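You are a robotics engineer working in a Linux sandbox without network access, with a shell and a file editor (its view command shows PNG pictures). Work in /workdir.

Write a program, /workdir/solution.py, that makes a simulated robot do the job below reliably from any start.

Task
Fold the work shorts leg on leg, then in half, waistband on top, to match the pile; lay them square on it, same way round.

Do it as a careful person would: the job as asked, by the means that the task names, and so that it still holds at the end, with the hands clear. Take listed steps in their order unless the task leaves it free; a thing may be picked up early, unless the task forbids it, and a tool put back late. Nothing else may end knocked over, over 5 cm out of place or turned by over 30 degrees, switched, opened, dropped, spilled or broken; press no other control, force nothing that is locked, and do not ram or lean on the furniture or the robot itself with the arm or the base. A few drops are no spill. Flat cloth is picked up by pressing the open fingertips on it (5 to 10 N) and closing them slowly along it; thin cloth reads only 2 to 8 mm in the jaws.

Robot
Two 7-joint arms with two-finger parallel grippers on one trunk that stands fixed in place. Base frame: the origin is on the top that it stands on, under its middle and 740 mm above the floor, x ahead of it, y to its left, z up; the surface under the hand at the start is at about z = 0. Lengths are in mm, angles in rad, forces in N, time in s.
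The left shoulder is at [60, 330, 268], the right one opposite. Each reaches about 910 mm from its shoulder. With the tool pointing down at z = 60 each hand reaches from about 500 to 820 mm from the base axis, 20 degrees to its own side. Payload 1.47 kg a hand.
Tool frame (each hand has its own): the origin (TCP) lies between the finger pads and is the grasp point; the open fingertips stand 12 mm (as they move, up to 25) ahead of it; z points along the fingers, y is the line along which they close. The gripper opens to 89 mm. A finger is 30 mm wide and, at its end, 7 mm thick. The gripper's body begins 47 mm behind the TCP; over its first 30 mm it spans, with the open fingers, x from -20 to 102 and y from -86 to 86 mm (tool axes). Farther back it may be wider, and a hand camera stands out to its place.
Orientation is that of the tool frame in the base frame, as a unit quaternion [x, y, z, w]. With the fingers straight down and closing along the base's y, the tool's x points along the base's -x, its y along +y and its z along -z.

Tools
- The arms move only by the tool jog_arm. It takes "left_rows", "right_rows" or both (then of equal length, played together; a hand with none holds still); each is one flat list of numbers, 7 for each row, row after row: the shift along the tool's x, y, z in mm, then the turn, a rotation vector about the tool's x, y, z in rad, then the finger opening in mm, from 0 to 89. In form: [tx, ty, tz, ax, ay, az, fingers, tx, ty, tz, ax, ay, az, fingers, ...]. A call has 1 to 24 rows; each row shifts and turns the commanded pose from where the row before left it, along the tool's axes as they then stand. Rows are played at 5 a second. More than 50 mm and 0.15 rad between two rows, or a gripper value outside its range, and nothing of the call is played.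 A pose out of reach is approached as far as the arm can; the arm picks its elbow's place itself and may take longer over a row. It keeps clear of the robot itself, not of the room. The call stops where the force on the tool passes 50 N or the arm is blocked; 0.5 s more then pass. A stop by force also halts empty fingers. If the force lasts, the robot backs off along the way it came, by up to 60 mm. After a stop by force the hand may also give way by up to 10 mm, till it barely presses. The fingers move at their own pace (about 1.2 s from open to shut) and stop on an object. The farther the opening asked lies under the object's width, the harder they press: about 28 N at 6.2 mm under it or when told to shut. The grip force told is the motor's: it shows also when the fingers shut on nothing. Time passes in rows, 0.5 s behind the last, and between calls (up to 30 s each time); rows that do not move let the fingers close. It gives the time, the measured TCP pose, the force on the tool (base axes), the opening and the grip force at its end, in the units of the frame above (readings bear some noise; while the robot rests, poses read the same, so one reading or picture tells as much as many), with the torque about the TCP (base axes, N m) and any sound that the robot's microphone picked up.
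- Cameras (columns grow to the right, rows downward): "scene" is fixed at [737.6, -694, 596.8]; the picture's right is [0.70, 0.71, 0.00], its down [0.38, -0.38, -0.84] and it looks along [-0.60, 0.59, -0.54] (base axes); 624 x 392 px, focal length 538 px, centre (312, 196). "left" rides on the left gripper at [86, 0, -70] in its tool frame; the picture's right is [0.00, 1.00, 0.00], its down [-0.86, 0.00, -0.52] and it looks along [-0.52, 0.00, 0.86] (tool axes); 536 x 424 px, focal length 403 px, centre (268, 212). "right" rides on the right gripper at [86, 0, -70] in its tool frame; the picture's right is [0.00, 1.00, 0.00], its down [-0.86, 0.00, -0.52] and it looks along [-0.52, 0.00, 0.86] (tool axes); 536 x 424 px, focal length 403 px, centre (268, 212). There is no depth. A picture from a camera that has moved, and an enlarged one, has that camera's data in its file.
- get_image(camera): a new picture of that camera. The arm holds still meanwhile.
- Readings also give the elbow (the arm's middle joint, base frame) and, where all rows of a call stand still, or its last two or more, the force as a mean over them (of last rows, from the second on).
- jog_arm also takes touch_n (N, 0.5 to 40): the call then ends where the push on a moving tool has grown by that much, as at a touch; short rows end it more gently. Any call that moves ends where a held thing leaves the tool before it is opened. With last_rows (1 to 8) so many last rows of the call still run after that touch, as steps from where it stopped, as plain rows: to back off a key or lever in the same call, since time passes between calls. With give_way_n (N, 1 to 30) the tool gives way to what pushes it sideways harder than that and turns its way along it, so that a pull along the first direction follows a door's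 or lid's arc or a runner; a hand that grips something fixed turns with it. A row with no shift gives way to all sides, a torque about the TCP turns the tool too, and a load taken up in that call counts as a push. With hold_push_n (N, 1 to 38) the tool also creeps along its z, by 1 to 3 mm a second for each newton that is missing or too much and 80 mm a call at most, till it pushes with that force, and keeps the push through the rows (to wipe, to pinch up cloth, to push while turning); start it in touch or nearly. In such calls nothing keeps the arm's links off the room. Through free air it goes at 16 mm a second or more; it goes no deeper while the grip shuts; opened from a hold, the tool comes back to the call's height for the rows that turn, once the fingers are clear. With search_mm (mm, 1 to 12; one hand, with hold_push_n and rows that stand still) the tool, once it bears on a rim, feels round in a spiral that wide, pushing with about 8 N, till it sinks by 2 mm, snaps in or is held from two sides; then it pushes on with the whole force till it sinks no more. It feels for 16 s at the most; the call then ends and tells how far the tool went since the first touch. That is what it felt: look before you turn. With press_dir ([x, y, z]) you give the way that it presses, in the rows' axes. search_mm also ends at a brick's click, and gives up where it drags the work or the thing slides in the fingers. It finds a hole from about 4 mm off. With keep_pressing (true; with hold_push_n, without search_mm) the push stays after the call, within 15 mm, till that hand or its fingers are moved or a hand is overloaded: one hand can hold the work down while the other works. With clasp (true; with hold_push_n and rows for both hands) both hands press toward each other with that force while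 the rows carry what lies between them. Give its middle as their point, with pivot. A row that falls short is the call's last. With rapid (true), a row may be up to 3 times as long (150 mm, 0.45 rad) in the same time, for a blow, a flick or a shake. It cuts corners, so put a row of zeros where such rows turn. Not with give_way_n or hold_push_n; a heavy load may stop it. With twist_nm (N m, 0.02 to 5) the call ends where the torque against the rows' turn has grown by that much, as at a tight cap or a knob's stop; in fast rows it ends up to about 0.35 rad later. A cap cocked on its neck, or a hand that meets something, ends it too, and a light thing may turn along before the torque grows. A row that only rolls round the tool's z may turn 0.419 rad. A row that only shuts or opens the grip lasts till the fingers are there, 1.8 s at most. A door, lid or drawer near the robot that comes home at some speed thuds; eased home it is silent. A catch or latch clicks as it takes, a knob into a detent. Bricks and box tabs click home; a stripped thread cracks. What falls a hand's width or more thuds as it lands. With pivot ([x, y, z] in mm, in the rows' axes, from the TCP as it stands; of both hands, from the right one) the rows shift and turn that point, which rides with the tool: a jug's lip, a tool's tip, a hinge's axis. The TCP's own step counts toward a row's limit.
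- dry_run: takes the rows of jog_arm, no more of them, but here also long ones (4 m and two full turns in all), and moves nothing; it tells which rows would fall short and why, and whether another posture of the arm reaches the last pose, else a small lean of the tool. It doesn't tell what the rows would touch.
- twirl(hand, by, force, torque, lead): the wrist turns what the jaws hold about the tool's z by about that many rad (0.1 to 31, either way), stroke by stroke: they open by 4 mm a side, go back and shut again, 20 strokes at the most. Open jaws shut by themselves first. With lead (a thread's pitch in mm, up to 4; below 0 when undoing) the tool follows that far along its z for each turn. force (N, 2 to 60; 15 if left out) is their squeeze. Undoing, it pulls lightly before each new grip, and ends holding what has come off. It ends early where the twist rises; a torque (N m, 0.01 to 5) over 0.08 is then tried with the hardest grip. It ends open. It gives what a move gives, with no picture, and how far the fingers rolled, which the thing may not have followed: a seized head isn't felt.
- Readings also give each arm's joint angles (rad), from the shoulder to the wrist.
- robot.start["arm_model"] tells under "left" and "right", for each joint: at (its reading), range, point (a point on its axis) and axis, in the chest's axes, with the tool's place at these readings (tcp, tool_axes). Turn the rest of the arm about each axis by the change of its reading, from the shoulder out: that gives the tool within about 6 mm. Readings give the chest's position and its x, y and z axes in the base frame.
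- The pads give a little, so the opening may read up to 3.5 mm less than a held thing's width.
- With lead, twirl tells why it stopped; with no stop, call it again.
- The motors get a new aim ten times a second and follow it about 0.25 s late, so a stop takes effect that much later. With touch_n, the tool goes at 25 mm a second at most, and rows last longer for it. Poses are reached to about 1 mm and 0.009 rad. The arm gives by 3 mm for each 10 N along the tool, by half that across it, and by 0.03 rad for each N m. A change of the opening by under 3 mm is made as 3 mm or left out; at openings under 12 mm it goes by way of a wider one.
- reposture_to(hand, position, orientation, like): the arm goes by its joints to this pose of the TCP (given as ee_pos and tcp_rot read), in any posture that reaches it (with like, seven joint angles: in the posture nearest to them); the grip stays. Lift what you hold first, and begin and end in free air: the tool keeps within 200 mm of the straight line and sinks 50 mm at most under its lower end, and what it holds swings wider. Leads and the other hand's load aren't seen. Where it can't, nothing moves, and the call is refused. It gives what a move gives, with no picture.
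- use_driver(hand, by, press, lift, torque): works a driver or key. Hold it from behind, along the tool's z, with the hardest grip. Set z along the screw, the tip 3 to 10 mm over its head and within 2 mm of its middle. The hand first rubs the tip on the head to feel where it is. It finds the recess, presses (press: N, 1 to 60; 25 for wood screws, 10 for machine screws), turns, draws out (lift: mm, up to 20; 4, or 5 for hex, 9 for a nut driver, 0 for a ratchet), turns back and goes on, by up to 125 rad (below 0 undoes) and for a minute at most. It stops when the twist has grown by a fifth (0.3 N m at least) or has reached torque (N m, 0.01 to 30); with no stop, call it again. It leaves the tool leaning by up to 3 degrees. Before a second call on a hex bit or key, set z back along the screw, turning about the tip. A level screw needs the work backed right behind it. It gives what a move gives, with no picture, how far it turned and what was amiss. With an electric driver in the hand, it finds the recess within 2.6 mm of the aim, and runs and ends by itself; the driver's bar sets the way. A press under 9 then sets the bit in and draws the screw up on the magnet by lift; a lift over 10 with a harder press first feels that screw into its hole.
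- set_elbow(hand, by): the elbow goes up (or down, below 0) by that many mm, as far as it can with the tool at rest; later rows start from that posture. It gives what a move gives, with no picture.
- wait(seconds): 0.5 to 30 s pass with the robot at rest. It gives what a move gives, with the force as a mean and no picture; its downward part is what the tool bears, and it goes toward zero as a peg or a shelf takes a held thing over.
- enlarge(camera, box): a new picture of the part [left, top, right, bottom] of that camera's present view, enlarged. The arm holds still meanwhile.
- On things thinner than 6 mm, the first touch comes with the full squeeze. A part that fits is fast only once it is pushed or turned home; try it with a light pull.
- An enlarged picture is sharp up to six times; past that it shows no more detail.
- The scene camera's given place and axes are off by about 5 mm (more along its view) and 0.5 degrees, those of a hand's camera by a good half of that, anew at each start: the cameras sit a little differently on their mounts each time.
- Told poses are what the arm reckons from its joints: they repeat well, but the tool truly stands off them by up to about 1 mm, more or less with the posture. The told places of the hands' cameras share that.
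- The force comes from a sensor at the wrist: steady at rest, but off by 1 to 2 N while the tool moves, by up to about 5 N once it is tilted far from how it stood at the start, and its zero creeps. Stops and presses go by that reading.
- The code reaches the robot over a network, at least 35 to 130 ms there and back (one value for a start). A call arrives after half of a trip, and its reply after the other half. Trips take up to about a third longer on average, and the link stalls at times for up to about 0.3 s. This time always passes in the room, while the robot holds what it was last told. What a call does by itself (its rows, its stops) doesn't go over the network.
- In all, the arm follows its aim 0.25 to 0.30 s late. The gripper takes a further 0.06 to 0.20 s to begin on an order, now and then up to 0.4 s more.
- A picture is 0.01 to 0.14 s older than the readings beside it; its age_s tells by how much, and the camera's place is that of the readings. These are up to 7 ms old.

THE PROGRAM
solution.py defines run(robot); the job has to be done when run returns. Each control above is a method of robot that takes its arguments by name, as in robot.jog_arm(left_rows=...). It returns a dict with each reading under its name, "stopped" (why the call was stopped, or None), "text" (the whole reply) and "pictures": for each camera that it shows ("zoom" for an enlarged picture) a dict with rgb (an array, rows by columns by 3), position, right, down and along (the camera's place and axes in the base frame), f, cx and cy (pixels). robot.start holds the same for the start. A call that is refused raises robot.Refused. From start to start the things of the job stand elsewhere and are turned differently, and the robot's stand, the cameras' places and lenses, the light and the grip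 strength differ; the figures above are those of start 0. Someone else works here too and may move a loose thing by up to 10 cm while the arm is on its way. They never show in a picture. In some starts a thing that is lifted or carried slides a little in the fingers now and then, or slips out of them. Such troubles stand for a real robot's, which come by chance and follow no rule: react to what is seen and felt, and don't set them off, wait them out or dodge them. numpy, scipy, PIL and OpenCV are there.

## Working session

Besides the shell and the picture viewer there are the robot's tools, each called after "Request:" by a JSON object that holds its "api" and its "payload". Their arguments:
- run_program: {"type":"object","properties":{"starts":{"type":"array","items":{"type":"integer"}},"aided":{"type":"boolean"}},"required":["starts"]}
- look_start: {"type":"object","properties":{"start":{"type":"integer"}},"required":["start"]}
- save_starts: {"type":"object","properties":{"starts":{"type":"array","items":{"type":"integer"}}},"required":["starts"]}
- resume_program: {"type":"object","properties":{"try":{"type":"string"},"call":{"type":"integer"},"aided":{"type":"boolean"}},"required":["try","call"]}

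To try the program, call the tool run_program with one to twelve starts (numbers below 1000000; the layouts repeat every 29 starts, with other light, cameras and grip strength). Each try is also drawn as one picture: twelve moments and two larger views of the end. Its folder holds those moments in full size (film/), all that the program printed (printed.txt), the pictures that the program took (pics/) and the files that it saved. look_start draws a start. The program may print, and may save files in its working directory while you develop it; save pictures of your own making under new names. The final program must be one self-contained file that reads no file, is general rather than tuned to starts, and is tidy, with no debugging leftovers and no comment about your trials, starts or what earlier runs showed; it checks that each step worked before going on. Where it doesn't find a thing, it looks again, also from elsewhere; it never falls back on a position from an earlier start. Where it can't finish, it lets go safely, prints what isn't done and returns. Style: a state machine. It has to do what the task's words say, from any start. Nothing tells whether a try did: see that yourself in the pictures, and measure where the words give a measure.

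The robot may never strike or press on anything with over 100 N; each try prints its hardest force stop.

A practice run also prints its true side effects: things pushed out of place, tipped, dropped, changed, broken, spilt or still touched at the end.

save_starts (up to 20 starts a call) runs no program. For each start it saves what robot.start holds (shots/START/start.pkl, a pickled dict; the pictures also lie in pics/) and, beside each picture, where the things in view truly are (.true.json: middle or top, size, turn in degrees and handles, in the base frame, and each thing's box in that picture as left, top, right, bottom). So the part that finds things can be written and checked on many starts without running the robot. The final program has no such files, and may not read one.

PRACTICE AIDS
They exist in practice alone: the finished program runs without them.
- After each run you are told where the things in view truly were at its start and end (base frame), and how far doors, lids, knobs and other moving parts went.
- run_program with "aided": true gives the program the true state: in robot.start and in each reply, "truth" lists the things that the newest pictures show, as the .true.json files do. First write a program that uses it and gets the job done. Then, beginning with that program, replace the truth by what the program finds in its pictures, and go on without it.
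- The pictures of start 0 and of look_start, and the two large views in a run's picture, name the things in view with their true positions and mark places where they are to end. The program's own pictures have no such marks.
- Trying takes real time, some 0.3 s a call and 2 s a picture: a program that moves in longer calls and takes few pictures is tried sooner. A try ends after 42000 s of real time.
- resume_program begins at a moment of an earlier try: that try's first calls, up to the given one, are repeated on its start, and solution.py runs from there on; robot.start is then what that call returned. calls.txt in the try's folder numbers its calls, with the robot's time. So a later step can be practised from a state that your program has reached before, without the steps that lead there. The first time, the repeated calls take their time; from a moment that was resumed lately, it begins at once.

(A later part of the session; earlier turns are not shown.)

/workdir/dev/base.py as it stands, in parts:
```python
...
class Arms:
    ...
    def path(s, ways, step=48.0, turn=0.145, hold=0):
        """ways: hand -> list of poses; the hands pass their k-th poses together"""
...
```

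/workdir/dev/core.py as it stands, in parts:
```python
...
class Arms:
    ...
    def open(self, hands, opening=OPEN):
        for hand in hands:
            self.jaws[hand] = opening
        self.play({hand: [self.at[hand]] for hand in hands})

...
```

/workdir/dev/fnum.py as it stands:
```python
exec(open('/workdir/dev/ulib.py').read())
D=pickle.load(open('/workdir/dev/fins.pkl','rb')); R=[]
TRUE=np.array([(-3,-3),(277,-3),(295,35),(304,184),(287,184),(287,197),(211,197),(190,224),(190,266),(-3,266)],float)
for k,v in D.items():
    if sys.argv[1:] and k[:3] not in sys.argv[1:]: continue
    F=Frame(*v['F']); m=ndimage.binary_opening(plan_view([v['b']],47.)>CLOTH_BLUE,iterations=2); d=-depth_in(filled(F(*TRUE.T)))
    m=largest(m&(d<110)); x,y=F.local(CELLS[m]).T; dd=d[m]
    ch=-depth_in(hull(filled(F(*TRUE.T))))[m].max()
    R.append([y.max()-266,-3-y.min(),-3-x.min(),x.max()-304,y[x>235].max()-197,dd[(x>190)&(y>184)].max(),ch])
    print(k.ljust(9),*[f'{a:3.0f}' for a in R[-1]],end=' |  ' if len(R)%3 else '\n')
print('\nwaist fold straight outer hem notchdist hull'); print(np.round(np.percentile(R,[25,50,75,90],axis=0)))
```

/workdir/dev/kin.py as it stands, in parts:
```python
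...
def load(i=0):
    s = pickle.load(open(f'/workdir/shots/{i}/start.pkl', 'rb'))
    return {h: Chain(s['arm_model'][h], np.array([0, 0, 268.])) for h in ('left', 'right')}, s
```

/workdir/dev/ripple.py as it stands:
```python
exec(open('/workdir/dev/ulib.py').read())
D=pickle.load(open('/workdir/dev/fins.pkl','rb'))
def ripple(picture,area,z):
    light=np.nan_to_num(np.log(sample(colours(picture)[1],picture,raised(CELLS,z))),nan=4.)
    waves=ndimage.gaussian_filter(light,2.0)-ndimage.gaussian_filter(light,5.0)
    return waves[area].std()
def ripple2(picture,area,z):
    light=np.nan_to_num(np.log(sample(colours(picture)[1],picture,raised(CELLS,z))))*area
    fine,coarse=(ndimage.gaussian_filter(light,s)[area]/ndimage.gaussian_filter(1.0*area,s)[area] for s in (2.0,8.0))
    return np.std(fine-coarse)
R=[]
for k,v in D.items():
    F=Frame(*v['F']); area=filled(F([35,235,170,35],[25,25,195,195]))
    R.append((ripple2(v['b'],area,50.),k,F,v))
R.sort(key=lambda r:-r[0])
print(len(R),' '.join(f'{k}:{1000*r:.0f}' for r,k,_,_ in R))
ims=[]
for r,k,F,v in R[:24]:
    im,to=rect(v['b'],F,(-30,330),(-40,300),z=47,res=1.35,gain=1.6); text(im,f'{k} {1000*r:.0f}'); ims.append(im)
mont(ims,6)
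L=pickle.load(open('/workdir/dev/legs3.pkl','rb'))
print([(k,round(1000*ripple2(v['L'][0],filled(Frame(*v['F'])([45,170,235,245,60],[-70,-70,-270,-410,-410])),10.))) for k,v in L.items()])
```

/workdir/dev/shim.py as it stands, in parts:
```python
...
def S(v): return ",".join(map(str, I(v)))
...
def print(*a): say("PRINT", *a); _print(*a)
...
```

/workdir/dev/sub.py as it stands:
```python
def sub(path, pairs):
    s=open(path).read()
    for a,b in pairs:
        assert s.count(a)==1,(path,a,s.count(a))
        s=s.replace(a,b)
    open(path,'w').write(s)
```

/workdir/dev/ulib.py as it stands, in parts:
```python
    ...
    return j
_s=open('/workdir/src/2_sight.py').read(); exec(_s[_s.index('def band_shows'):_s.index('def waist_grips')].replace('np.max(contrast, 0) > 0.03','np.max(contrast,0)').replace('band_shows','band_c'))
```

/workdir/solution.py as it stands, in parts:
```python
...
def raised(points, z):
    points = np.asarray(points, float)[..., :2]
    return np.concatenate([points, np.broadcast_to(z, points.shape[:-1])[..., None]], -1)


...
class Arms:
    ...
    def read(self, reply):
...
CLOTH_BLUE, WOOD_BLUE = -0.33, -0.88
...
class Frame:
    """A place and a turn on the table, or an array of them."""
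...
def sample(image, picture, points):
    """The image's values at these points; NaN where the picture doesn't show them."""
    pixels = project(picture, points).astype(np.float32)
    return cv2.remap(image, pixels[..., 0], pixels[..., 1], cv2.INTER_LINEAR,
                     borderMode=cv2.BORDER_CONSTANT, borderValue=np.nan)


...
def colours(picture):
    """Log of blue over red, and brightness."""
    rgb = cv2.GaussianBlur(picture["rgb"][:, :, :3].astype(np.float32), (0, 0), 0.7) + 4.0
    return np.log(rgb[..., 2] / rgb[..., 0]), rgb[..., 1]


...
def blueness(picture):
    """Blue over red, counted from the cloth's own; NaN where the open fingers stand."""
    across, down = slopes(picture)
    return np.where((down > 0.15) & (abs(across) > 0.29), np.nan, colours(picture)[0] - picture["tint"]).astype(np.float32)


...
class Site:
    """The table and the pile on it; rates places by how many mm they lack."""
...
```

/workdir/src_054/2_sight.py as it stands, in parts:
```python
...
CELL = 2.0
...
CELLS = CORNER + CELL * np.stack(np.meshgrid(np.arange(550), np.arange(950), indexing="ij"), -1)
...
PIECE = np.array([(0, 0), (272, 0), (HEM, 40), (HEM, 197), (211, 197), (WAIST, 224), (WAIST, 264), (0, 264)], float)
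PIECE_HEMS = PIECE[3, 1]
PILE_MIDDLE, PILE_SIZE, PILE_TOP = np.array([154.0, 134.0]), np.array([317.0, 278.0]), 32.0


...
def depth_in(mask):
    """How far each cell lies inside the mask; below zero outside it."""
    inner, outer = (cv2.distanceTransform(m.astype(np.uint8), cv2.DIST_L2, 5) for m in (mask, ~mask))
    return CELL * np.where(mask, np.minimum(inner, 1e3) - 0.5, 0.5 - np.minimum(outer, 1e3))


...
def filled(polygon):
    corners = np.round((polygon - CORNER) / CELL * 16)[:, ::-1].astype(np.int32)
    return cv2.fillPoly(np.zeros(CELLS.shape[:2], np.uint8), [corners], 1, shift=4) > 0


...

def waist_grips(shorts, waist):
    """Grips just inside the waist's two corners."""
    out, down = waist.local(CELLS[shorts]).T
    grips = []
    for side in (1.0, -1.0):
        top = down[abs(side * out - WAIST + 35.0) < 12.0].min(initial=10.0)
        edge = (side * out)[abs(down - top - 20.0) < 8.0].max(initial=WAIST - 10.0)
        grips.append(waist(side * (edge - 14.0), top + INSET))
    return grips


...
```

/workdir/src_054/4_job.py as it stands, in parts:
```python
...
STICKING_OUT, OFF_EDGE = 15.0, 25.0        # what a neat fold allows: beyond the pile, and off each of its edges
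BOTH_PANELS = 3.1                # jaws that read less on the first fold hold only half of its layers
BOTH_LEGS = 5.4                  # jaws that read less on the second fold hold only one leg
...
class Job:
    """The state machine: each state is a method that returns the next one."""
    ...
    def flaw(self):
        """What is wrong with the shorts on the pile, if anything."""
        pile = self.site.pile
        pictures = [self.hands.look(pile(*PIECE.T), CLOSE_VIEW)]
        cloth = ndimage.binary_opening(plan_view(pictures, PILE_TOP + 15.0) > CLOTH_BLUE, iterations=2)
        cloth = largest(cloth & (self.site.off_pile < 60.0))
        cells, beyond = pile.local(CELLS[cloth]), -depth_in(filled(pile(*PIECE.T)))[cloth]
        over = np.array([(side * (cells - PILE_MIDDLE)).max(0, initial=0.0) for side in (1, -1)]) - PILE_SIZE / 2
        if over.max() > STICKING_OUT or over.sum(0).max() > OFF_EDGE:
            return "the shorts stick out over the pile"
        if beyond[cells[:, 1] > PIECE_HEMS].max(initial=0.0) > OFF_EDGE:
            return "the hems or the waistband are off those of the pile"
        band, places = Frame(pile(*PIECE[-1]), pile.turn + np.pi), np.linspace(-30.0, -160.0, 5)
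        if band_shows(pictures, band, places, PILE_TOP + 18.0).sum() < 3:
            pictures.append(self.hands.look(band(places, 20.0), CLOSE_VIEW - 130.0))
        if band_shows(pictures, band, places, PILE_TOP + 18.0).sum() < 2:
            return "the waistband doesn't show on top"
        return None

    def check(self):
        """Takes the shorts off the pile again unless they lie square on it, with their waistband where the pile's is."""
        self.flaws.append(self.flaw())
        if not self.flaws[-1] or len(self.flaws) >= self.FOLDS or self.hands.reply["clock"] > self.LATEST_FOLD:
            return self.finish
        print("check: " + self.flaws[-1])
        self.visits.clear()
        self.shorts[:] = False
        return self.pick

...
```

View /workdir/dev/a.png

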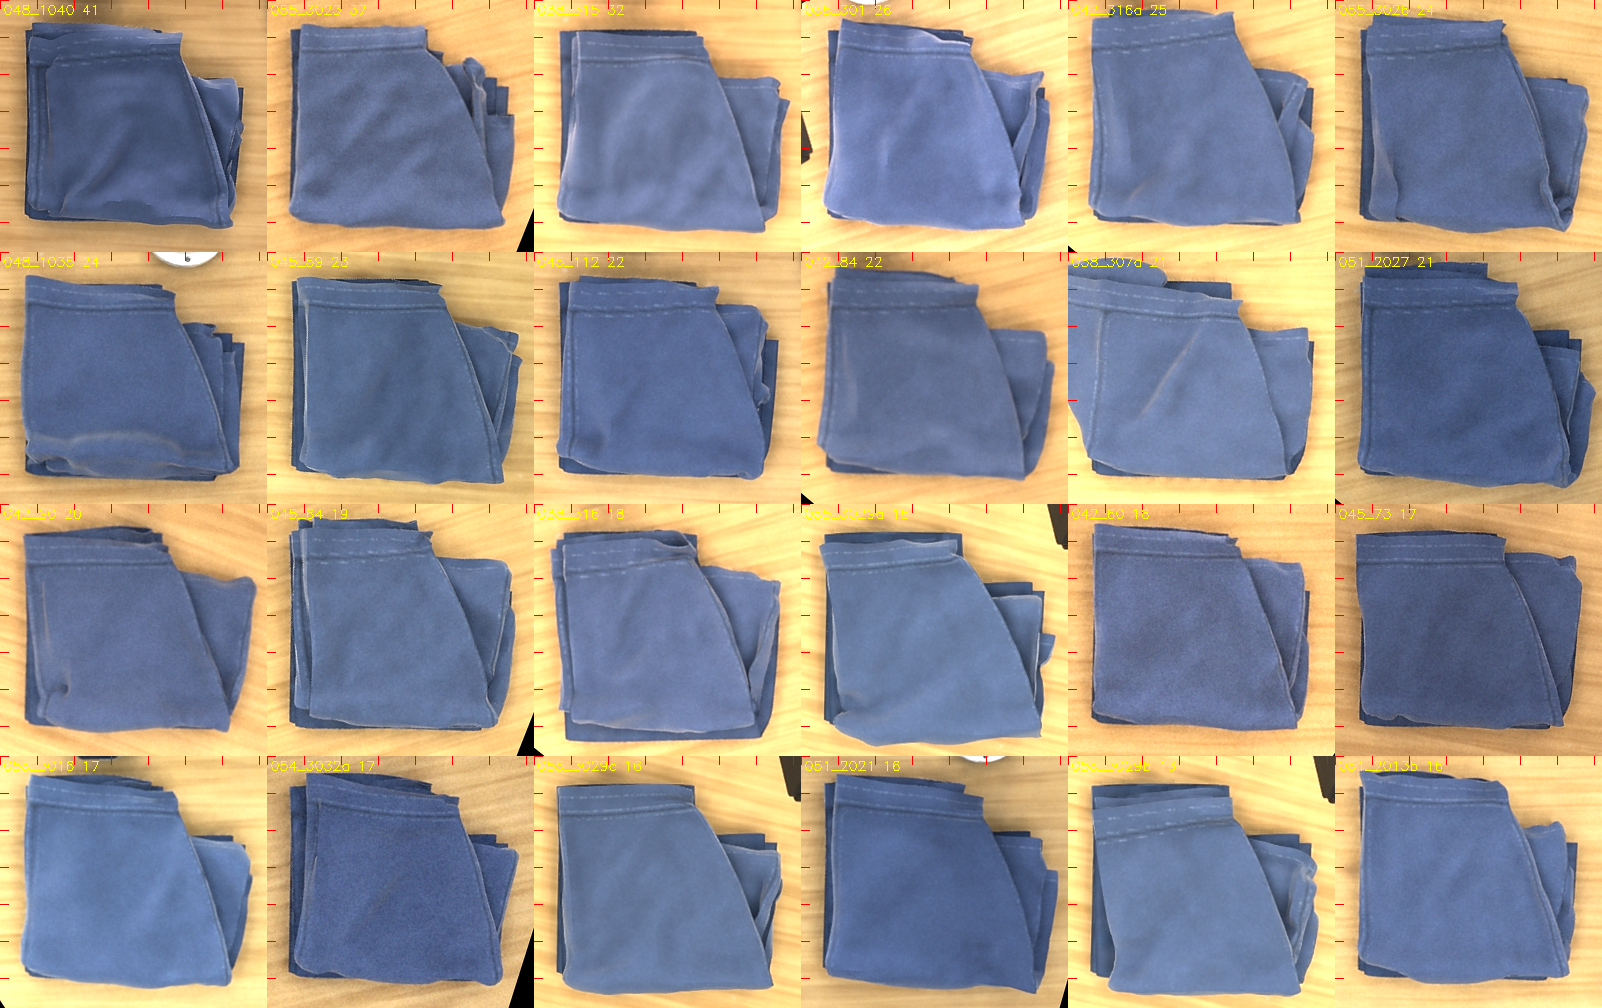

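```bash
cd /workdir && grep -n "PIECE_SLANT\|^FOLD\|PIECE_WIDTH" solution.py; grep -o '"name": "folded[^}]*' start0/pics/000_*.json shots/0/pics/*true.json 2>/dev/null | head -3; cat > dev/bandang.py <<'E'
exec(open('/workdir/dev/ulib.py').read())
D=pickle.load(open('/workdir/dev/fins.pkl','rb'))
def groove(p,F,z):
    g=np.log(colours(p)[1]); best=(-9,0,0)
    xs=np.arange(30,165,2.); ys=np.arange(185,250,0.5)
    for a in np.arange(-0.2,0.15,0.005):
        X,Y=np.meshgrid(xs,ys); v=sample(g,p,raised(F(X,Y+a*(X-95)),z)).mean(1)
        c=ndimage.gaussian_filter1d(v,10)-v; k=np.argmax(c)
        if c[k]>best[0]: best=(c[k],a,ys[k])
    return best
def foldedge(p,F,z):
    xs=np.array([30.,50,70,210,230,250]); ys=np.arange(-40,40,0.5); X,Y=np.meshgrid(xs,ys)
    b=sample(blueness(p),p,raised(F(X,Y),z))>CLOTH_BLUE; e=ys[np.argmax(b,0)]
    return e[:3].mean(),e[3:].mean()
R=[]
for k,v in D.items():
    if k[:3] not in sys.argv[1:]: continue
    F=Frame(*v['F']); a=groove(v['a'],F,32.); b=groove(v['b'],F,52.); fa=foldedge(v['a'],F,28.); fb=foldedge(v['b'],F,45.)
    R.append([np.degrees(a[1]),np.degrees(b[1]),a[2],b[2],*fa,*fb]); print(k.ljust(10),np.round(R[-1],1))
print('pile angle, our angle, pile y, our y, pile fold l r, our fold l r'); print(np.round(np.percentile(R,[25,50,75],axis=0),1))
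E
timeout 560 python3 dev/bandang.py 054 055; python3 -c "
import json,glob
f=sorted(glob.glob('shots/*/pics/*true.json'))[:6]
for x in f:
    d=json.load(open(x)); d=d if isinstance(d,list) else d.get('things',d)
    for t in d:
        if 'folded' in str(t): print(str(t)[:260])
" | head -3
```

```text
616:FOLD = 264.0                     # from the waist to the second fold
617:PIECE_WIDTH = 313.0              # of a folded piece, at its hems
618:PIECE_SLANT = 0.02               # of a folded piece's fold against its waistband
619:FOLD_GRIPS = {"right": 32.0, "left": 220.0}
1247:        slant = np.clip((PIECE_WIDTH - hems) / (2 * (LENGTH - FOLD)), PIECE_SLANT, 0.07)
1249:        turn = slant - PIECE_SLANT
shots/0/pics/000_left.true.json:"name": "folded work shorts", "centre": [227.0, 42.0, 24.0], "size": [317.0, 278.0, 16.0], "yaw": 89.0, "tilt": 0, "foot_top_z": [16.0, 32.0], "box": [214, 0, 536, 57]
shots/0/pics/000_left.true.json:"name": "folded work shorts", "centre": [247.0, 43.0, 8.0], "size": [317.0, 278.0, 16.0], "yaw": 87.0, "tilt": 0, "foot_top_z": [-3.0, 18.0], "box": [204, 0, 506, 66]
shots/0/pics/000_right.true.json:"name": "folded work shorts", "centre": [227.0, 42.0, 24.0], "size": [317.0, 278.0, 16.0], "yaw": 89.0, "tilt": 0, "foot_top_z": [16.0, 32.0]
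054_3017   [  0.6  -2.  224.5 219.   -1.5  -4.5  -2.  -12.2]
054_3021   [  0.3  -3.2 224.5 229.5  -2.5  -5.5   2.8  -4.2]
054_3027   [  0.6  -5.4 225.  223.5  -1.5  -6.3   2.5  -2.8]
054_3031   [  0.   -1.1 225.  218.5  -1.2  -4.3  -5.2  -7.3]
054_3032a  [  0.6  -7.7 224.5 226.  -15.   -6.    1.8  -2. ]
054_3032b  [  0.3   4.3 224.5 215.5 -15.3  -6.2  -6.   -5.5]
054_3035   [  0.6   1.4 224.5 218.5  -2.3  -3.8  -4.2  -6. ]
055_3016   [  0.3  -2.9 224.  227.5  -3.7 -40.    0.5  -7.2]
055_3018   [  0.   -2.3 225.  227.5  -3.3  -6.3   1.8  -2. ]
055_3020   [  0.9  -1.4 225.  230.   -5.   -8.3  -0.7  -9.2]
055_3022a  [  0.3  -0.3 224.5 228.   -3.8  -6.3  -0.3  -3.3]
055_3022b  [  0.6  -1.4 224.5 230.   -4.   -6.    1.   -2.5]
055_3023   [  0.3   2.6 225.  231.5  -1.5  -4.3  -1.2  -7.7]
055_3024   [  0.3  -1.4 225.  230.   -3.   -7.7   0.5  -4. ]
055_3026   [  0.3   4.3 225.  230.5  -2.5  -6.3   3.3  -5.5]
055_3029a  [  0.6   1.7 224.5 249.5  -4.3  -7.  -17.  -15.3]
055_3029b  [  0.3   8.3 224.5 201.   -4.2  -7.3 -17.7 -20. ]
055_3029c  [  0.6   4.6 224.5 223.   -4.7  -7.  -17.3 -13.3]
055_3036   [  0.6  -0.6 224.5 232.   -3.2  -5.    2.7  -2.5]
055_3038   [  0.   -3.4 225.  227.5  -5.5  -8.8  -0.3  -5.5]
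055_3040a  [  0.6   0.9 224.5 229.5  -5.2  -7.    0.8  -1.3]
055_3040b  [  0.6   4.  224.5 221.   -5.3  -7.3   0.5  -3.3]
055_3041   [  0.3   4.6 224.  215.  -28.7  -9.   -7.5 -10.2]
pile angle, our angle, pile y, our y, pile fold l r, our fold l r
[[  0.3  -2.1 224.5 220.   -5.1  -7.3  -4.7  -8.4]
 [  0.3  -0.6 224.5 227.5  -3.8  -6.3  -0.3  -5.5]
 [  0.6   3.3 225.  230.   -2.5  -5.8   1.4  -3.1]]
{'name': 'folded work shorts', 'centre': [227.0, 42.0, 24.0], 'size': [317.0, 278.0, 16.0], 'yaw': 89.0, 'tilt': 0, 'foot_top_z': [16.0, 32.0], 'box': [214, 0, 536, 57]}
{'name': 'folded work shorts', 'centre': [247.0, 43.0, 8.0], 'size': [317.0, 278.0, 16.0], 'yaw': 87.0, 'tilt': 0, 'foot_top_z': [-3.0, 18.0], 'box': [204, 0, 506, 66]}
{'name': 'folded work shorts', 'centre': [227.0, 42.0, 24.0], 'size': [317.0, 278.0, 16.0], 'yaw': 89.0, 'tilt': 0, 'foot_top_z': [16.0, 32.0]}
```

```bash
cd /workdir && python3 - <<'E'
exec(open('dev/sub.py').read())
sub('src/2_sight.py',[('''def waist_grips(''','''def ripple(picture, area, z):
    """By what share the light varies over these cells, at the scale of wrinkles."""
    light = np.nan_to_num(np.log(sample(colours(picture)[1], picture, raised(CELLS, z)))) * area
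    fine, coarse = (ndimage.gaussian_filter(light, blur)[area] / ndimage.gaussian_filter(1.0 * area, blur)[area]
                    for blur in (4.0 / CELL, 16.0 / CELL))
    return np.std(fine - coarse) if area.any() else np.inf


def waist_grips('''),
('''PIECE_HEMS = PIECE[3, 1]
''','''PIECE_HEMS = PIECE[3, 1]
PIECE_FACE = np.array([(35, 25), (235, 25), (170, 195), (35, 195)], float)      # the part of its top without seams
''')])
sub('src/4_job.py',[('''BOTH_PANELS = 3.1 ''','''SMOOTH = 0.025                   # cloth over which the light varies by more is wrinkled
BOTH_PANELS = 3.1 '''),
('''            return "the waistband doesn't show on top"
''','''            return "the waistband doesn't show on top"
        if ripple(pictures[0], filled(pile(*PIECE_FACE.T)) & (depth_in(cloth) > 10.0), PILE_TOP + 18.0) > SMOOTH:
            return "the shorts don't lie smooth"
'''),
('''"""Takes the shorts off the pile again unless they lie square on it, with their waistband where the pile's is."""''',
 '''"""Takes the shorts off the pile again unless they lie smooth and square on it, the same way round."""''')])
E
cat dev/mk.sh; sh dev/mk.sh final; diff solution_054.py solution.py; cat > dev/flawtest.py <<'E'
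import sys,pickle,types,numpy as np
sys.path.insert(0,'/workdir'); import solution as S
D=pickle.load(open('/workdir/dev/fins.pkl','rb'))
for k,v in D.items():
    if k[:3] not in ('048','051','054','055'): continue
    j=S.Job.__new__(S.Job); j.site=S.Site(np.ones(S.CELLS.shape[:2],bool),S.Frame(*v['F'])); j.hands=types.SimpleNamespace(look=lambda *a:v['b'])
    f=j.flaw()
    if f: print(k,f)
E
timeout 500 python3 dev/flawtest.py
```

```text
#!/bin/bash
# mk.sh final | mk.sh dev/xN.py (defines DEV(job))
cd /workdir
if [ "$1" = final ]; then cat src/[1-9]*.py > solution.py
else
 { cat src/[1-9]*.py; echo 'STATES = [n for n in "survey pick hang lay_by_hems lay_by_waist take_hems fold_legs halve smooth check recover".split() if hasattr(Job, n)]'; cat dev/shim.py "$1"; } > solution.py
fi
python3 -c "import solution" && wc -l solution.py
1331 solution.py
318a319
> PIECE_FACE = np.array([(35, 25), (235, 25), (170, 195), (35, 195)], float)      # the part of its top without seams
508a510,517
> def ripple(picture, area, z):
>     """By what share the light varies over these cells, at the scale of wrinkles."""
>     light = np.nan_to_num(np.log(sample(colours(picture)[1], picture, raised(CELLS, z)))) * area
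>     fine, coarse = (ndimage.gaussian_filter(light, blur)[area] / ndimage.gaussian_filter(1.0 * area, blur)[area]
>                     for blur in (4.0 / CELL, 16.0 / CELL))
>     return np.std(fine - coarse) if area.any() else np.inf
> 
> 
808a818
> SMOOTH = 0.025                   # cloth over which the light varies by more is wrinkled
1272a1283,1284
>         if ripple(pictures[0], filled(pile(*PIECE_FACE.T)) & (depth_in(cloth) > 10.0), PILE_TOP + 18.0) > SMOOTH:
>             return "the shorts don't lie smooth"
1276c1288
<         """Takes the shorts off the pile again unless they lie square on it, with their waistband where the pile's is."""
---
>         """Takes the shorts off the pile again unless they lie smooth and square on it, the same way round."""
048_1000 the hems or the waistband are off those of the pile
048_1025 the hems or the waistband are off those of the pile
048_1040 the shorts don't lie smooth
048_1045 the hems or the waistband are off those of the pile
048_1050 the hems or the waistband are off those of the pile
051_2000a the hems or the waistband are off those of the pile
051_2003a the hems or the waistband are off those of the pile
051_2013a the shorts stick out over the pile
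054_3032a the hems or the waistband are off those of the pile
055_3022a the hems or the waistband are off those of the pile
055_3023 the shorts don't lie smooth
055_3029a the shorts stick out over the pile
055_3029b the shorts stick out over the pile
055_3040a the shorts stick out over the pile
```

Request:
{"api": "run_program", "payload": {"starts": [4030,4014,4028,4005,4009,4016,4011,4019,4020,4023,4025,4029]}}

```text
start 4030: the program ran to its end; ended at 296 s after 122 calls; force stops 0; side effects: none; picture: runs/056_start4030/film.png
truly, at the start (base frame, mm): blue work shorts middle [222.0, -17.0, 27.0], its own corners (two of the hem, then the upper outer ends) [[227.0, 40.0, 2.0], [130.0, -38.0, 1.0], [175.0, -1.0, 13.0], [170.0, 55.0, 1.0]], the middle of its top edge [95.0, -80.0, 33.0], 24% lying open; folded work shorts middle [528.0, 390.0, 24.0], turned 60.0 degrees; folded work shorts middle [539.0, 374.0, 8.0], turned 57.0 degrees
truly, at the end (base frame, mm): blue work shorts middle [537.0, 374.0, 44.0], its own corners (two of the hem, then the upper outer ends) [[602.0, 522.0, 32.0], [573.0, 517.0, 33.0], [440.0, 495.0, 45.0], [447.0, 481.0, 63.0]], the middle of its top edge [334.0, 342.0, 53.0], 30% lying open
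Done: the shorts lie folded on the pile.

start 4014: the program ran to its end; ended at 1023 s after 422 calls; force stops 0; side effects: work shorts on the floor; picture: runs/056_start4014/film.png
truly, at the start (base frame, mm): blue work shorts middle [188.0, 22.0, 27.0], its own corners (two of the hem, then the upper outer ends) [[175.0, 78.0, 2.0], [106.0, -25.0, 1.0], [137.0, 23.0, 13.0], [117.0, 75.0, 1.0]], the middle of its top edge [85.0, -76.0, 33.0], 24% lying open; folded work shorts middle [530.0, 463.0, 24.0], turned 45.0 degrees; folded work shorts middle [546.0, 451.0, 8.0], turned 43.0 degrees
truly, at the end (base frame, mm): blue work shorts middle [526.0, -232.0, -716.0], its own corners (two of the hem, then the upper outer ends) [[574.0, -179.0, -739.0], [674.0, -322.0, -717.0], [433.0, -71.0, -731.0], [501.0, -274.0, -739.0]], the middle of its top edge [473.0, -134.0, -737.0], 30% lying open; folded work shorts middle [530.0, 463.0, 24.0], turned 45.0 degrees
hang: the cloth left the right hand
pick: the cloth left the right hand
pick: the cloth left the right hand
pick: the cloth left the right hand
pick: the cloth left the right hand
pick: the cloth left the right hand
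pick: the cloth left the right hand
pick: the cloth left the right hand
pick: the cloth left the right hand
pick: the cloth left the right hand
pick: the cloth left the right hand
pick: the cloth left the right hand
pick: the cloth left the right hand
pick: the cloth left the right hand
pick: the cloth left the right hand
pick: the cloth left the right hand
pick: the cloth left the right hand
pick: the cloth left the right hand
pick: the cloth left the right hand
pick: the cloth left the right hand
pick: the cloth left the right hand
pick: the cloth left the right hand
pick: the cloth left the right hand
pick: the cloth left the right hand
Not done: the shorts are not folded on the pile; the step 'survey' kept failing.

start 4028: the program ran to its end; ended at 1890 s after 770 calls; force stops 0; side effects: none; picture: runs/056_start4028/film.png
truly, at the start (base frame, mm): blue work shorts middle [382.0, -359.0, 27.0], its own corners (two of the hem, then the upper outer ends) [[356.0, -308.0, 1.0], [316.0, -426.0, 1.0], [334.0, -371.0, 13.0], [300.0, -326.0, 1.0]], the middle of its top edge [308.0, -481.0, 33.0], 24% lying open; folded work shorts middle [255.0, 54.0, 24.0], turned 78.0 degrees; folded work shorts middle [268.0, 42.0, 8.0], turned 75.0 degrees
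truly, at the end (base frame, mm): blue work shorts middle [269.0, 38.0, 45.0], its own corners (two of the hem, then the upper outer ends) [[267.0, 200.0, 36.0], [217.0, 195.0, 42.0], [143.0, 104.0, 34.0], [160.0, 135.0, 60.0]], the middle of its top edge [91.0, -39.0, 51.0], 31% lying open
check: the hems or the waistband are off those of the pile
lay_by_waist: the cloth left the right hand
check: the shorts don't lie smooth
check: the shorts don't lie smooth
hang: the cloth left the left hand
Not done: the shorts don't lie smooth.

start 4005: the program ran to its end; ended at 275 s after 113 calls; force stops 0; side effects: none; picture: runs/056_start4005/film.png
truly, at the start (base frame, mm): blue work shorts middle [293.0, -414.0, 27.0], its own corners (two of the hem, then the upper outer ends) [[253.0, -373.0, 1.0], [247.0, -496.0, 1.0], [249.0, -440.0, 13.0], [204.0, -405.0, 1.0]], the middle of its top edge [255.0, -552.0, 34.0], 24% lying open; folded work shorts middle [257.0, 71.0, 24.0], turned 110.0 degrees; folded work shorts middle [280.0, 66.0, 8.0], turned 108.0 degrees
truly, at the end (base frame, mm): blue work shorts middle [276.0, 61.0, 44.0], its own corners (two of the hem, then the upper outer ends) [[190.0, 186.0, 34.0], [132.0, 170.0, 36.0], [132.0, 66.0, 44.0], [135.0, 64.0, 74.0]], the middle of its top edge [174.0, -103.0, 52.0], 29% lying open
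Done: the shorts lie folded on the pile.

start 4009: the program ran to its end; ended at 448 s after 191 calls; force stops 0; side effects: none; picture: runs/056_start4009/film.png
truly, at the start (base frame, mm): blue work shorts middle [261.0, 10.0, 27.0], its own corners (two of the hem, then the upper outer ends) [[258.0, 68.0, 1.0], [172.0, -22.0, 1.0], [211.0, 20.0, 13.0], [200.0, 76.0, 1.0]], the middle of its top edge [142.0, -68.0, 33.0], 24% lying open; folded work shorts middle [504.0, 399.0, 24.0], turned 32.0 degrees; folded work shorts middle [504.0, 381.0, 8.0], turned 29.0 degrees
truly, at the end (base frame, mm): blue work shorts middle [496.0, 383.0, 44.0], its own corners (two of the hem, then the upper outer ends) [[587.0, 540.0, 45.0], [614.0, 509.0, 34.0], [487.0, 522.0, 65.0], [464.0, 523.0, 49.0]], the middle of its top edge [317.0, 456.0, 51.0], 30% lying open
hang: the cloth left the right hand
lay_by_waist: the corners are out of reach
Done: the shorts lie folded on the pile.

start 4016: the program ran to its end; ended at 280 s after 122 calls; force stops 0; side effects: none; picture: runs/056_start4016/film.png
truly, at the start (base frame, mm): blue work shorts middle [234.0, 14.0, 27.0], its own corners (two of the hem, then the upper outer ends) [[221.0, 71.0, 2.0], [152.0, -32.0, 1.0], [183.0, 16.0, 13.0], [163.0, 68.0, 1.0]], the middle of its top edge [130.0, -83.0, 34.0], 24% lying open; folded work shorts middle [474.0, 448.0, 24.0], turned 46.0 degrees; folded work shorts middle [490.0, 436.0, 8.0], turned 43.0 degrees
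truly, at the end (base frame, mm): blue work shorts middle [473.0, 428.0, 44.0], its own corners (two of the hem, then the upper outer ends) [[555.0, 565.0, 34.0], [522.0, 597.0, 40.0], [427.0, 559.0, 47.0], [433.0, 556.0, 63.0]], the middle of its top edge [283.0, 443.0, 51.0], 29% lying open; folded work shorts middle [474.0, 448.0, 24.0], turned 46.0 degrees; folded work shorts middle [490.0, 436.0, 8.0], turned 43.0 degrees
Done: the shorts lie folded on the pile.

start 4011: the program ran to its end; ended at 299 s after 128 calls; force stops 0; side effects: none; picture: runs/056_start4011/film.png
truly, at the start (base frame, mm): blue work shorts middle [292.0, -157.0, 27.0], its own corners (two of the hem, then the upper outer ends) [[267.0, -106.0, 1.0], [224.0, -222.0, 1.0], [243.0, -168.0, 13.0], [211.0, -122.0, 1.0]], the middle of its top edge [214.0, -277.0, 34.0], 24% lying open; folded work shorts middle [284.0, 233.0, 24.0], turned 89.0 degrees; folded work shorts middle [304.0, 232.0, 8.0], turned 86.0 degrees
truly, at the end (base frame, mm): blue work shorts middle [302.0, 216.0, 44.0], its own corners (two of the hem, then the upper outer ends) [[271.0, 378.0, 33.0], [241.0, 365.0, 46.0], [180.0, 274.0, 50.0], [161.0, 273.0, 52.0]], the middle of its top edge [141.0, 95.0, 49.0], 30% lying open
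Done: the shorts lie folded on the pile.

start 4019: the program ran to its end; ended at 279 s after 112 calls; force stops 0; side effects: none; picture: runs/056_start4019/film.png
truly, at the start (base frame, mm): blue work shorts middle [288.0, -98.0, 27.0], its own corners (two of the hem, then the upper outer ends) [[255.0, -51.0, 2.0], [230.0, -172.0, 1.0], [241.0, -116.0, 13.0], [202.0, -75.0, 1.0]], the middle of its top edge [230.0, -228.0, 34.0], 24% lying open
truly, at the end (base frame, mm): blue work shorts middle [328.0, 406.0, 43.0], its own corners (two of the hem, then the upper outer ends) [[317.0, 561.0, 34.0], [276.0, 549.0, 39.0], [179.0, 464.0, 52.0], [190.0, 452.0, 60.0]], the middle of its top edge [168.0, 273.0, 41.0], 30% lying open; folded work shorts middle [317.0, 421.0, 24.0], turned 91.0 degrees; folded work shorts middle [336.0, 423.0, 8.0], turned 88.0 degrees
Done: the shorts lie folded on the pile.

start 4020: the program ran to its end; ended at 315 s after 130 calls; force stops 0; side effects: none; picture: runs/056_start4020/film.png
truly, at the start (base frame, mm): blue work shorts middle [385.0, -166.0, 27.0], its own corners (two of the hem, then the upper outer ends) [[337.0, -134.0, 1.0], [359.0, -257.0, 1.0], [348.0, -200.0, 13.0], [297.0, -177.0, 1.0]], the middle of its top edge [379.0, -308.0, 34.0], 24% lying open; folded work shorts middle [307.0, 305.0, 24.0], turned 109.0 degrees; folded work shorts middle [329.0, 300.0, 8.0], turned 106.0 degrees
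truly, at the end (base frame, mm): blue work shorts middle [336.0, 298.0, 44.0], its own corners (two of the hem, then the upper outer ends) [[260.0, 422.0, 33.0], [226.0, 437.0, 44.0], [181.0, 291.0, 54.0], [198.0, 317.0, 49.0]], the middle of its top edge [226.0, 136.0, 52.0], 30% lying open; folded work shorts middle [307.0, 305.0, 24.0], turned 109.0 degrees
Done: the shorts lie folded on the pile.

start 4023: the program ran to its end; ended at 484 s after 206 calls; force stops 0; side effects: none; picture: runs/056_start4023/film.png
truly, at the start (base frame, mm): blue work shorts middle [304.0, -114.0, 27.0], its own corners (two of the hem, then the upper outer ends) [[257.0, -81.0, 2.0], [275.0, -203.0, 1.0], [266.0, -147.0, 13.0], [215.0, -122.0, 1.0]], the middle of its top edge [294.0, -256.0, 33.0], 24% lying open; folded work shorts middle [325.0, 421.0, 24.0], turned 86.0 degrees; folded work shorts middle [345.0, 417.0, 8.0], turned 83.0 degrees
truly, at the end (base frame, mm): blue work shorts middle [340.0, 402.0, 44.0], its own corners (two of the hem, then the upper outer ends) [[339.0, 561.0, 34.0], [291.0, 547.0, 35.0], [188.0, 462.0, 51.0], [198.0, 456.0, 52.0]], the middle of its top edge [168.0, 287.0, 57.0], 30% lying open; folded work shorts middle [325.0, 421.0, 24.0], turned 86.0 degrees; folded work shorts middle [345.0, 417.0, 8.0], turned 83.0 degrees
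lay_by_waist: the cloth left the right hand
Done: the shorts lie folded on the pile.

start 4025: the program ran to its end; ended at 339 s after 129 calls; force stops 0; side effects: none; picture: runs/056_start4025/film.png
truly, at the start (base frame, mm): blue work shorts middle [327.0, -39.0, 27.0], its own corners (two of the hem, then the upper outer ends) [[276.0, -11.0, 2.0], [307.0, -131.0, 1.0], [292.0, -76.0, 13.0], [239.0, -56.0, 1.0]], the middle of its top edge [331.0, -181.0, 33.0], 24% lying open; folded work shorts middle [301.0, 391.0, 24.0], turned 101.0 degrees; folded work shorts middle [318.0, 389.0, 8.0], turned 98.0 degrees
truly, at the end (base frame, mm): blue work shorts middle [322.0, 380.0, 43.0], its own corners (two of the hem, then the upper outer ends) [[266.0, 525.0, 33.0], [221.0, 519.0, 47.0], [158.0, 406.0, 41.0], [179.0, 397.0, 58.0]], the middle of its top edge [190.0, 219.0, 47.0], 30% lying open; folded work shorts middle [301.0, 391.0, 24.0], turned 101.0 degrees; folded work shorts middle [318.0, 389.0, 8.0], turned 98.0 degrees
Done: the shorts lie folded on the pile.

start 4029: the program ran to its end; ended at 307 s after 121 calls; force stops 0; side effects: none; picture: runs/056_start4029/film.png
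truly, at the start (base frame, mm): blue work shorts middle [375.0, -10.0, 27.0], its own corners (two of the hem, then the upper outer ends) [[350.0, 43.0, 2.0], [306.0, -75.0, 1.0], [326.0, -20.0, 13.0], [294.0, 27.0, 1.0]], the middle of its top edge [297.0, -129.0, 33.0], 24% lying open; folded work shorts middle [322.0, 342.0, 24.0], turned 98.0 degrees; folded work shorts middle [340.0, 341.0, 8.0], turned 95.0 degrees
truly, at the end (base frame, mm): blue work shorts middle [335.0, 330.0, 43.0], its own corners (two of the hem, then the upper outer ends) [[266.0, 479.0, 34.0], [237.0, 477.0, 33.0], [182.0, 350.0, 49.0], [190.0, 360.0, 67.0]], the middle of its top edge [205.0, 179.0, 52.0], 30% lying open; folded work shorts middle [322.0, 342.0, 24.0], turned 98.0 degrees; folded work shorts middle [340.0, 341.0, 8.0], turned 95.0 degrees
Done: the shorts lie folded on the pile.
```

```bash
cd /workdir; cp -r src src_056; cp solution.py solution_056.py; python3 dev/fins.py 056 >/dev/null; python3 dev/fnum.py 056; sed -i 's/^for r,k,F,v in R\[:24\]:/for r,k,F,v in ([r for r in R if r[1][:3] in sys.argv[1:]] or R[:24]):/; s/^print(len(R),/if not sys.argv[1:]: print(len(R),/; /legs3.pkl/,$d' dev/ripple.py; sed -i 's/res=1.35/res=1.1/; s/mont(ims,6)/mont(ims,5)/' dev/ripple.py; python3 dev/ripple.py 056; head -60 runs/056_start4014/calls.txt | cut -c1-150
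```

```text
056_4005    1   3  -5  -5  20  18 -134 |  056_4009    9   3  -4  -1  15  17 -134 |  056_4011    3   1  -4   4  -1   6 -135
056_4016   -3   5  -4   1  21  23 -134 |  056_4019   14   1  -9   6  -4  10 -135 |  056_4020   -4  14  -7   3  -3   6 -135
056_4023   19   6  -6  -2  -3   6 -137 |  056_4025    3   6  -4  -3  -3   6 -137 |  056_4028a  20  13  -8  -1  -4  33 -137
056_4028b   4   6  -4   4  -3  12 -137 |  056_4028c   1   8   4  -4  -3   3 -136 |  056_4028d   4  11  -8   5  10  16 -136
056_4029    9   5  -5   5  11  11 -137 |  056_4030    9   8  -9   8  -2   9 -134 |  
waist fold straight outer hem notchdist hull
[[   2.    3.   -8.   -2.   -3.    6. -137.]
 [   4.    6.   -5.    2.   -2.   11. -136.]
 [   9.    8.   -4.    5.   10.   17. -135.]
 [  18.   12.   -4.    6.   19.   22. -134.]]
1 3.6 s reposture_to
2 9.0 s jog_arm
3 10.2 s jog_arm
4 10.3 s get_image
5 10.4 s get_image
6 14.4 s jog_arm
7 14.4 s get_image
8 16.4 s reposture_to
9 21.8 s jog_arm
10 22.9 s jog_arm
11 26.1 s jog_arm
12 31.1 s jog_arm
13 35.3 s jog_arm
14 39.3 s jog_arm
15 41.3 s wait
16 41.4 s get_image
17 44.0 s jog_arm
18 44.0 s get_image
19 45.2 s jog_arm
20 45.2 s get_image
21 47.9 s jog_arm
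22 50.8 s jog_arm
23 56.4 s jog_arm
24 61.8 s jog_arm
25 63.6 s jog_arm
26 64.9 s jog_arm
27 65.9 s wait
28 68.1 s jog_arm
29 71.7 s jog_arm
30 74.2 s jog_arm
31 74.3 s get_image
32 74.3 s get_image
33 77.7 s jog_arm
34 77.8 s get_image
35 82.6 s jog_arm
36 84.5 s jog_arm
37 88.6 s jog_arm
38 93.4 s jog_arm
39 94.2 s jog_arm
40 96.2 s jog_arm
41 98.3 s jog_arm
42 103.3 s jog_arm
43 104.4 s wait
44 107.6 s jog_arm
45 108.9 s jog_arm
46 113.0 s jog_arm
47 115.3 s jog_arm
48 115.4 s get_image
49 115.5 s get_image
50 119.5 s jog_arm
51 119.6 s get_image
52 124.3 s jog_arm
53 126.2 s jog_arm
54 130.3 s jog_arm
55 135.1 s jog_arm
56 136.0 s jog_arm
57 138.0 s jog_arm
58 140.2 s jog_arm
59 145.4 s jog_arm
60 146.4 s wait
```

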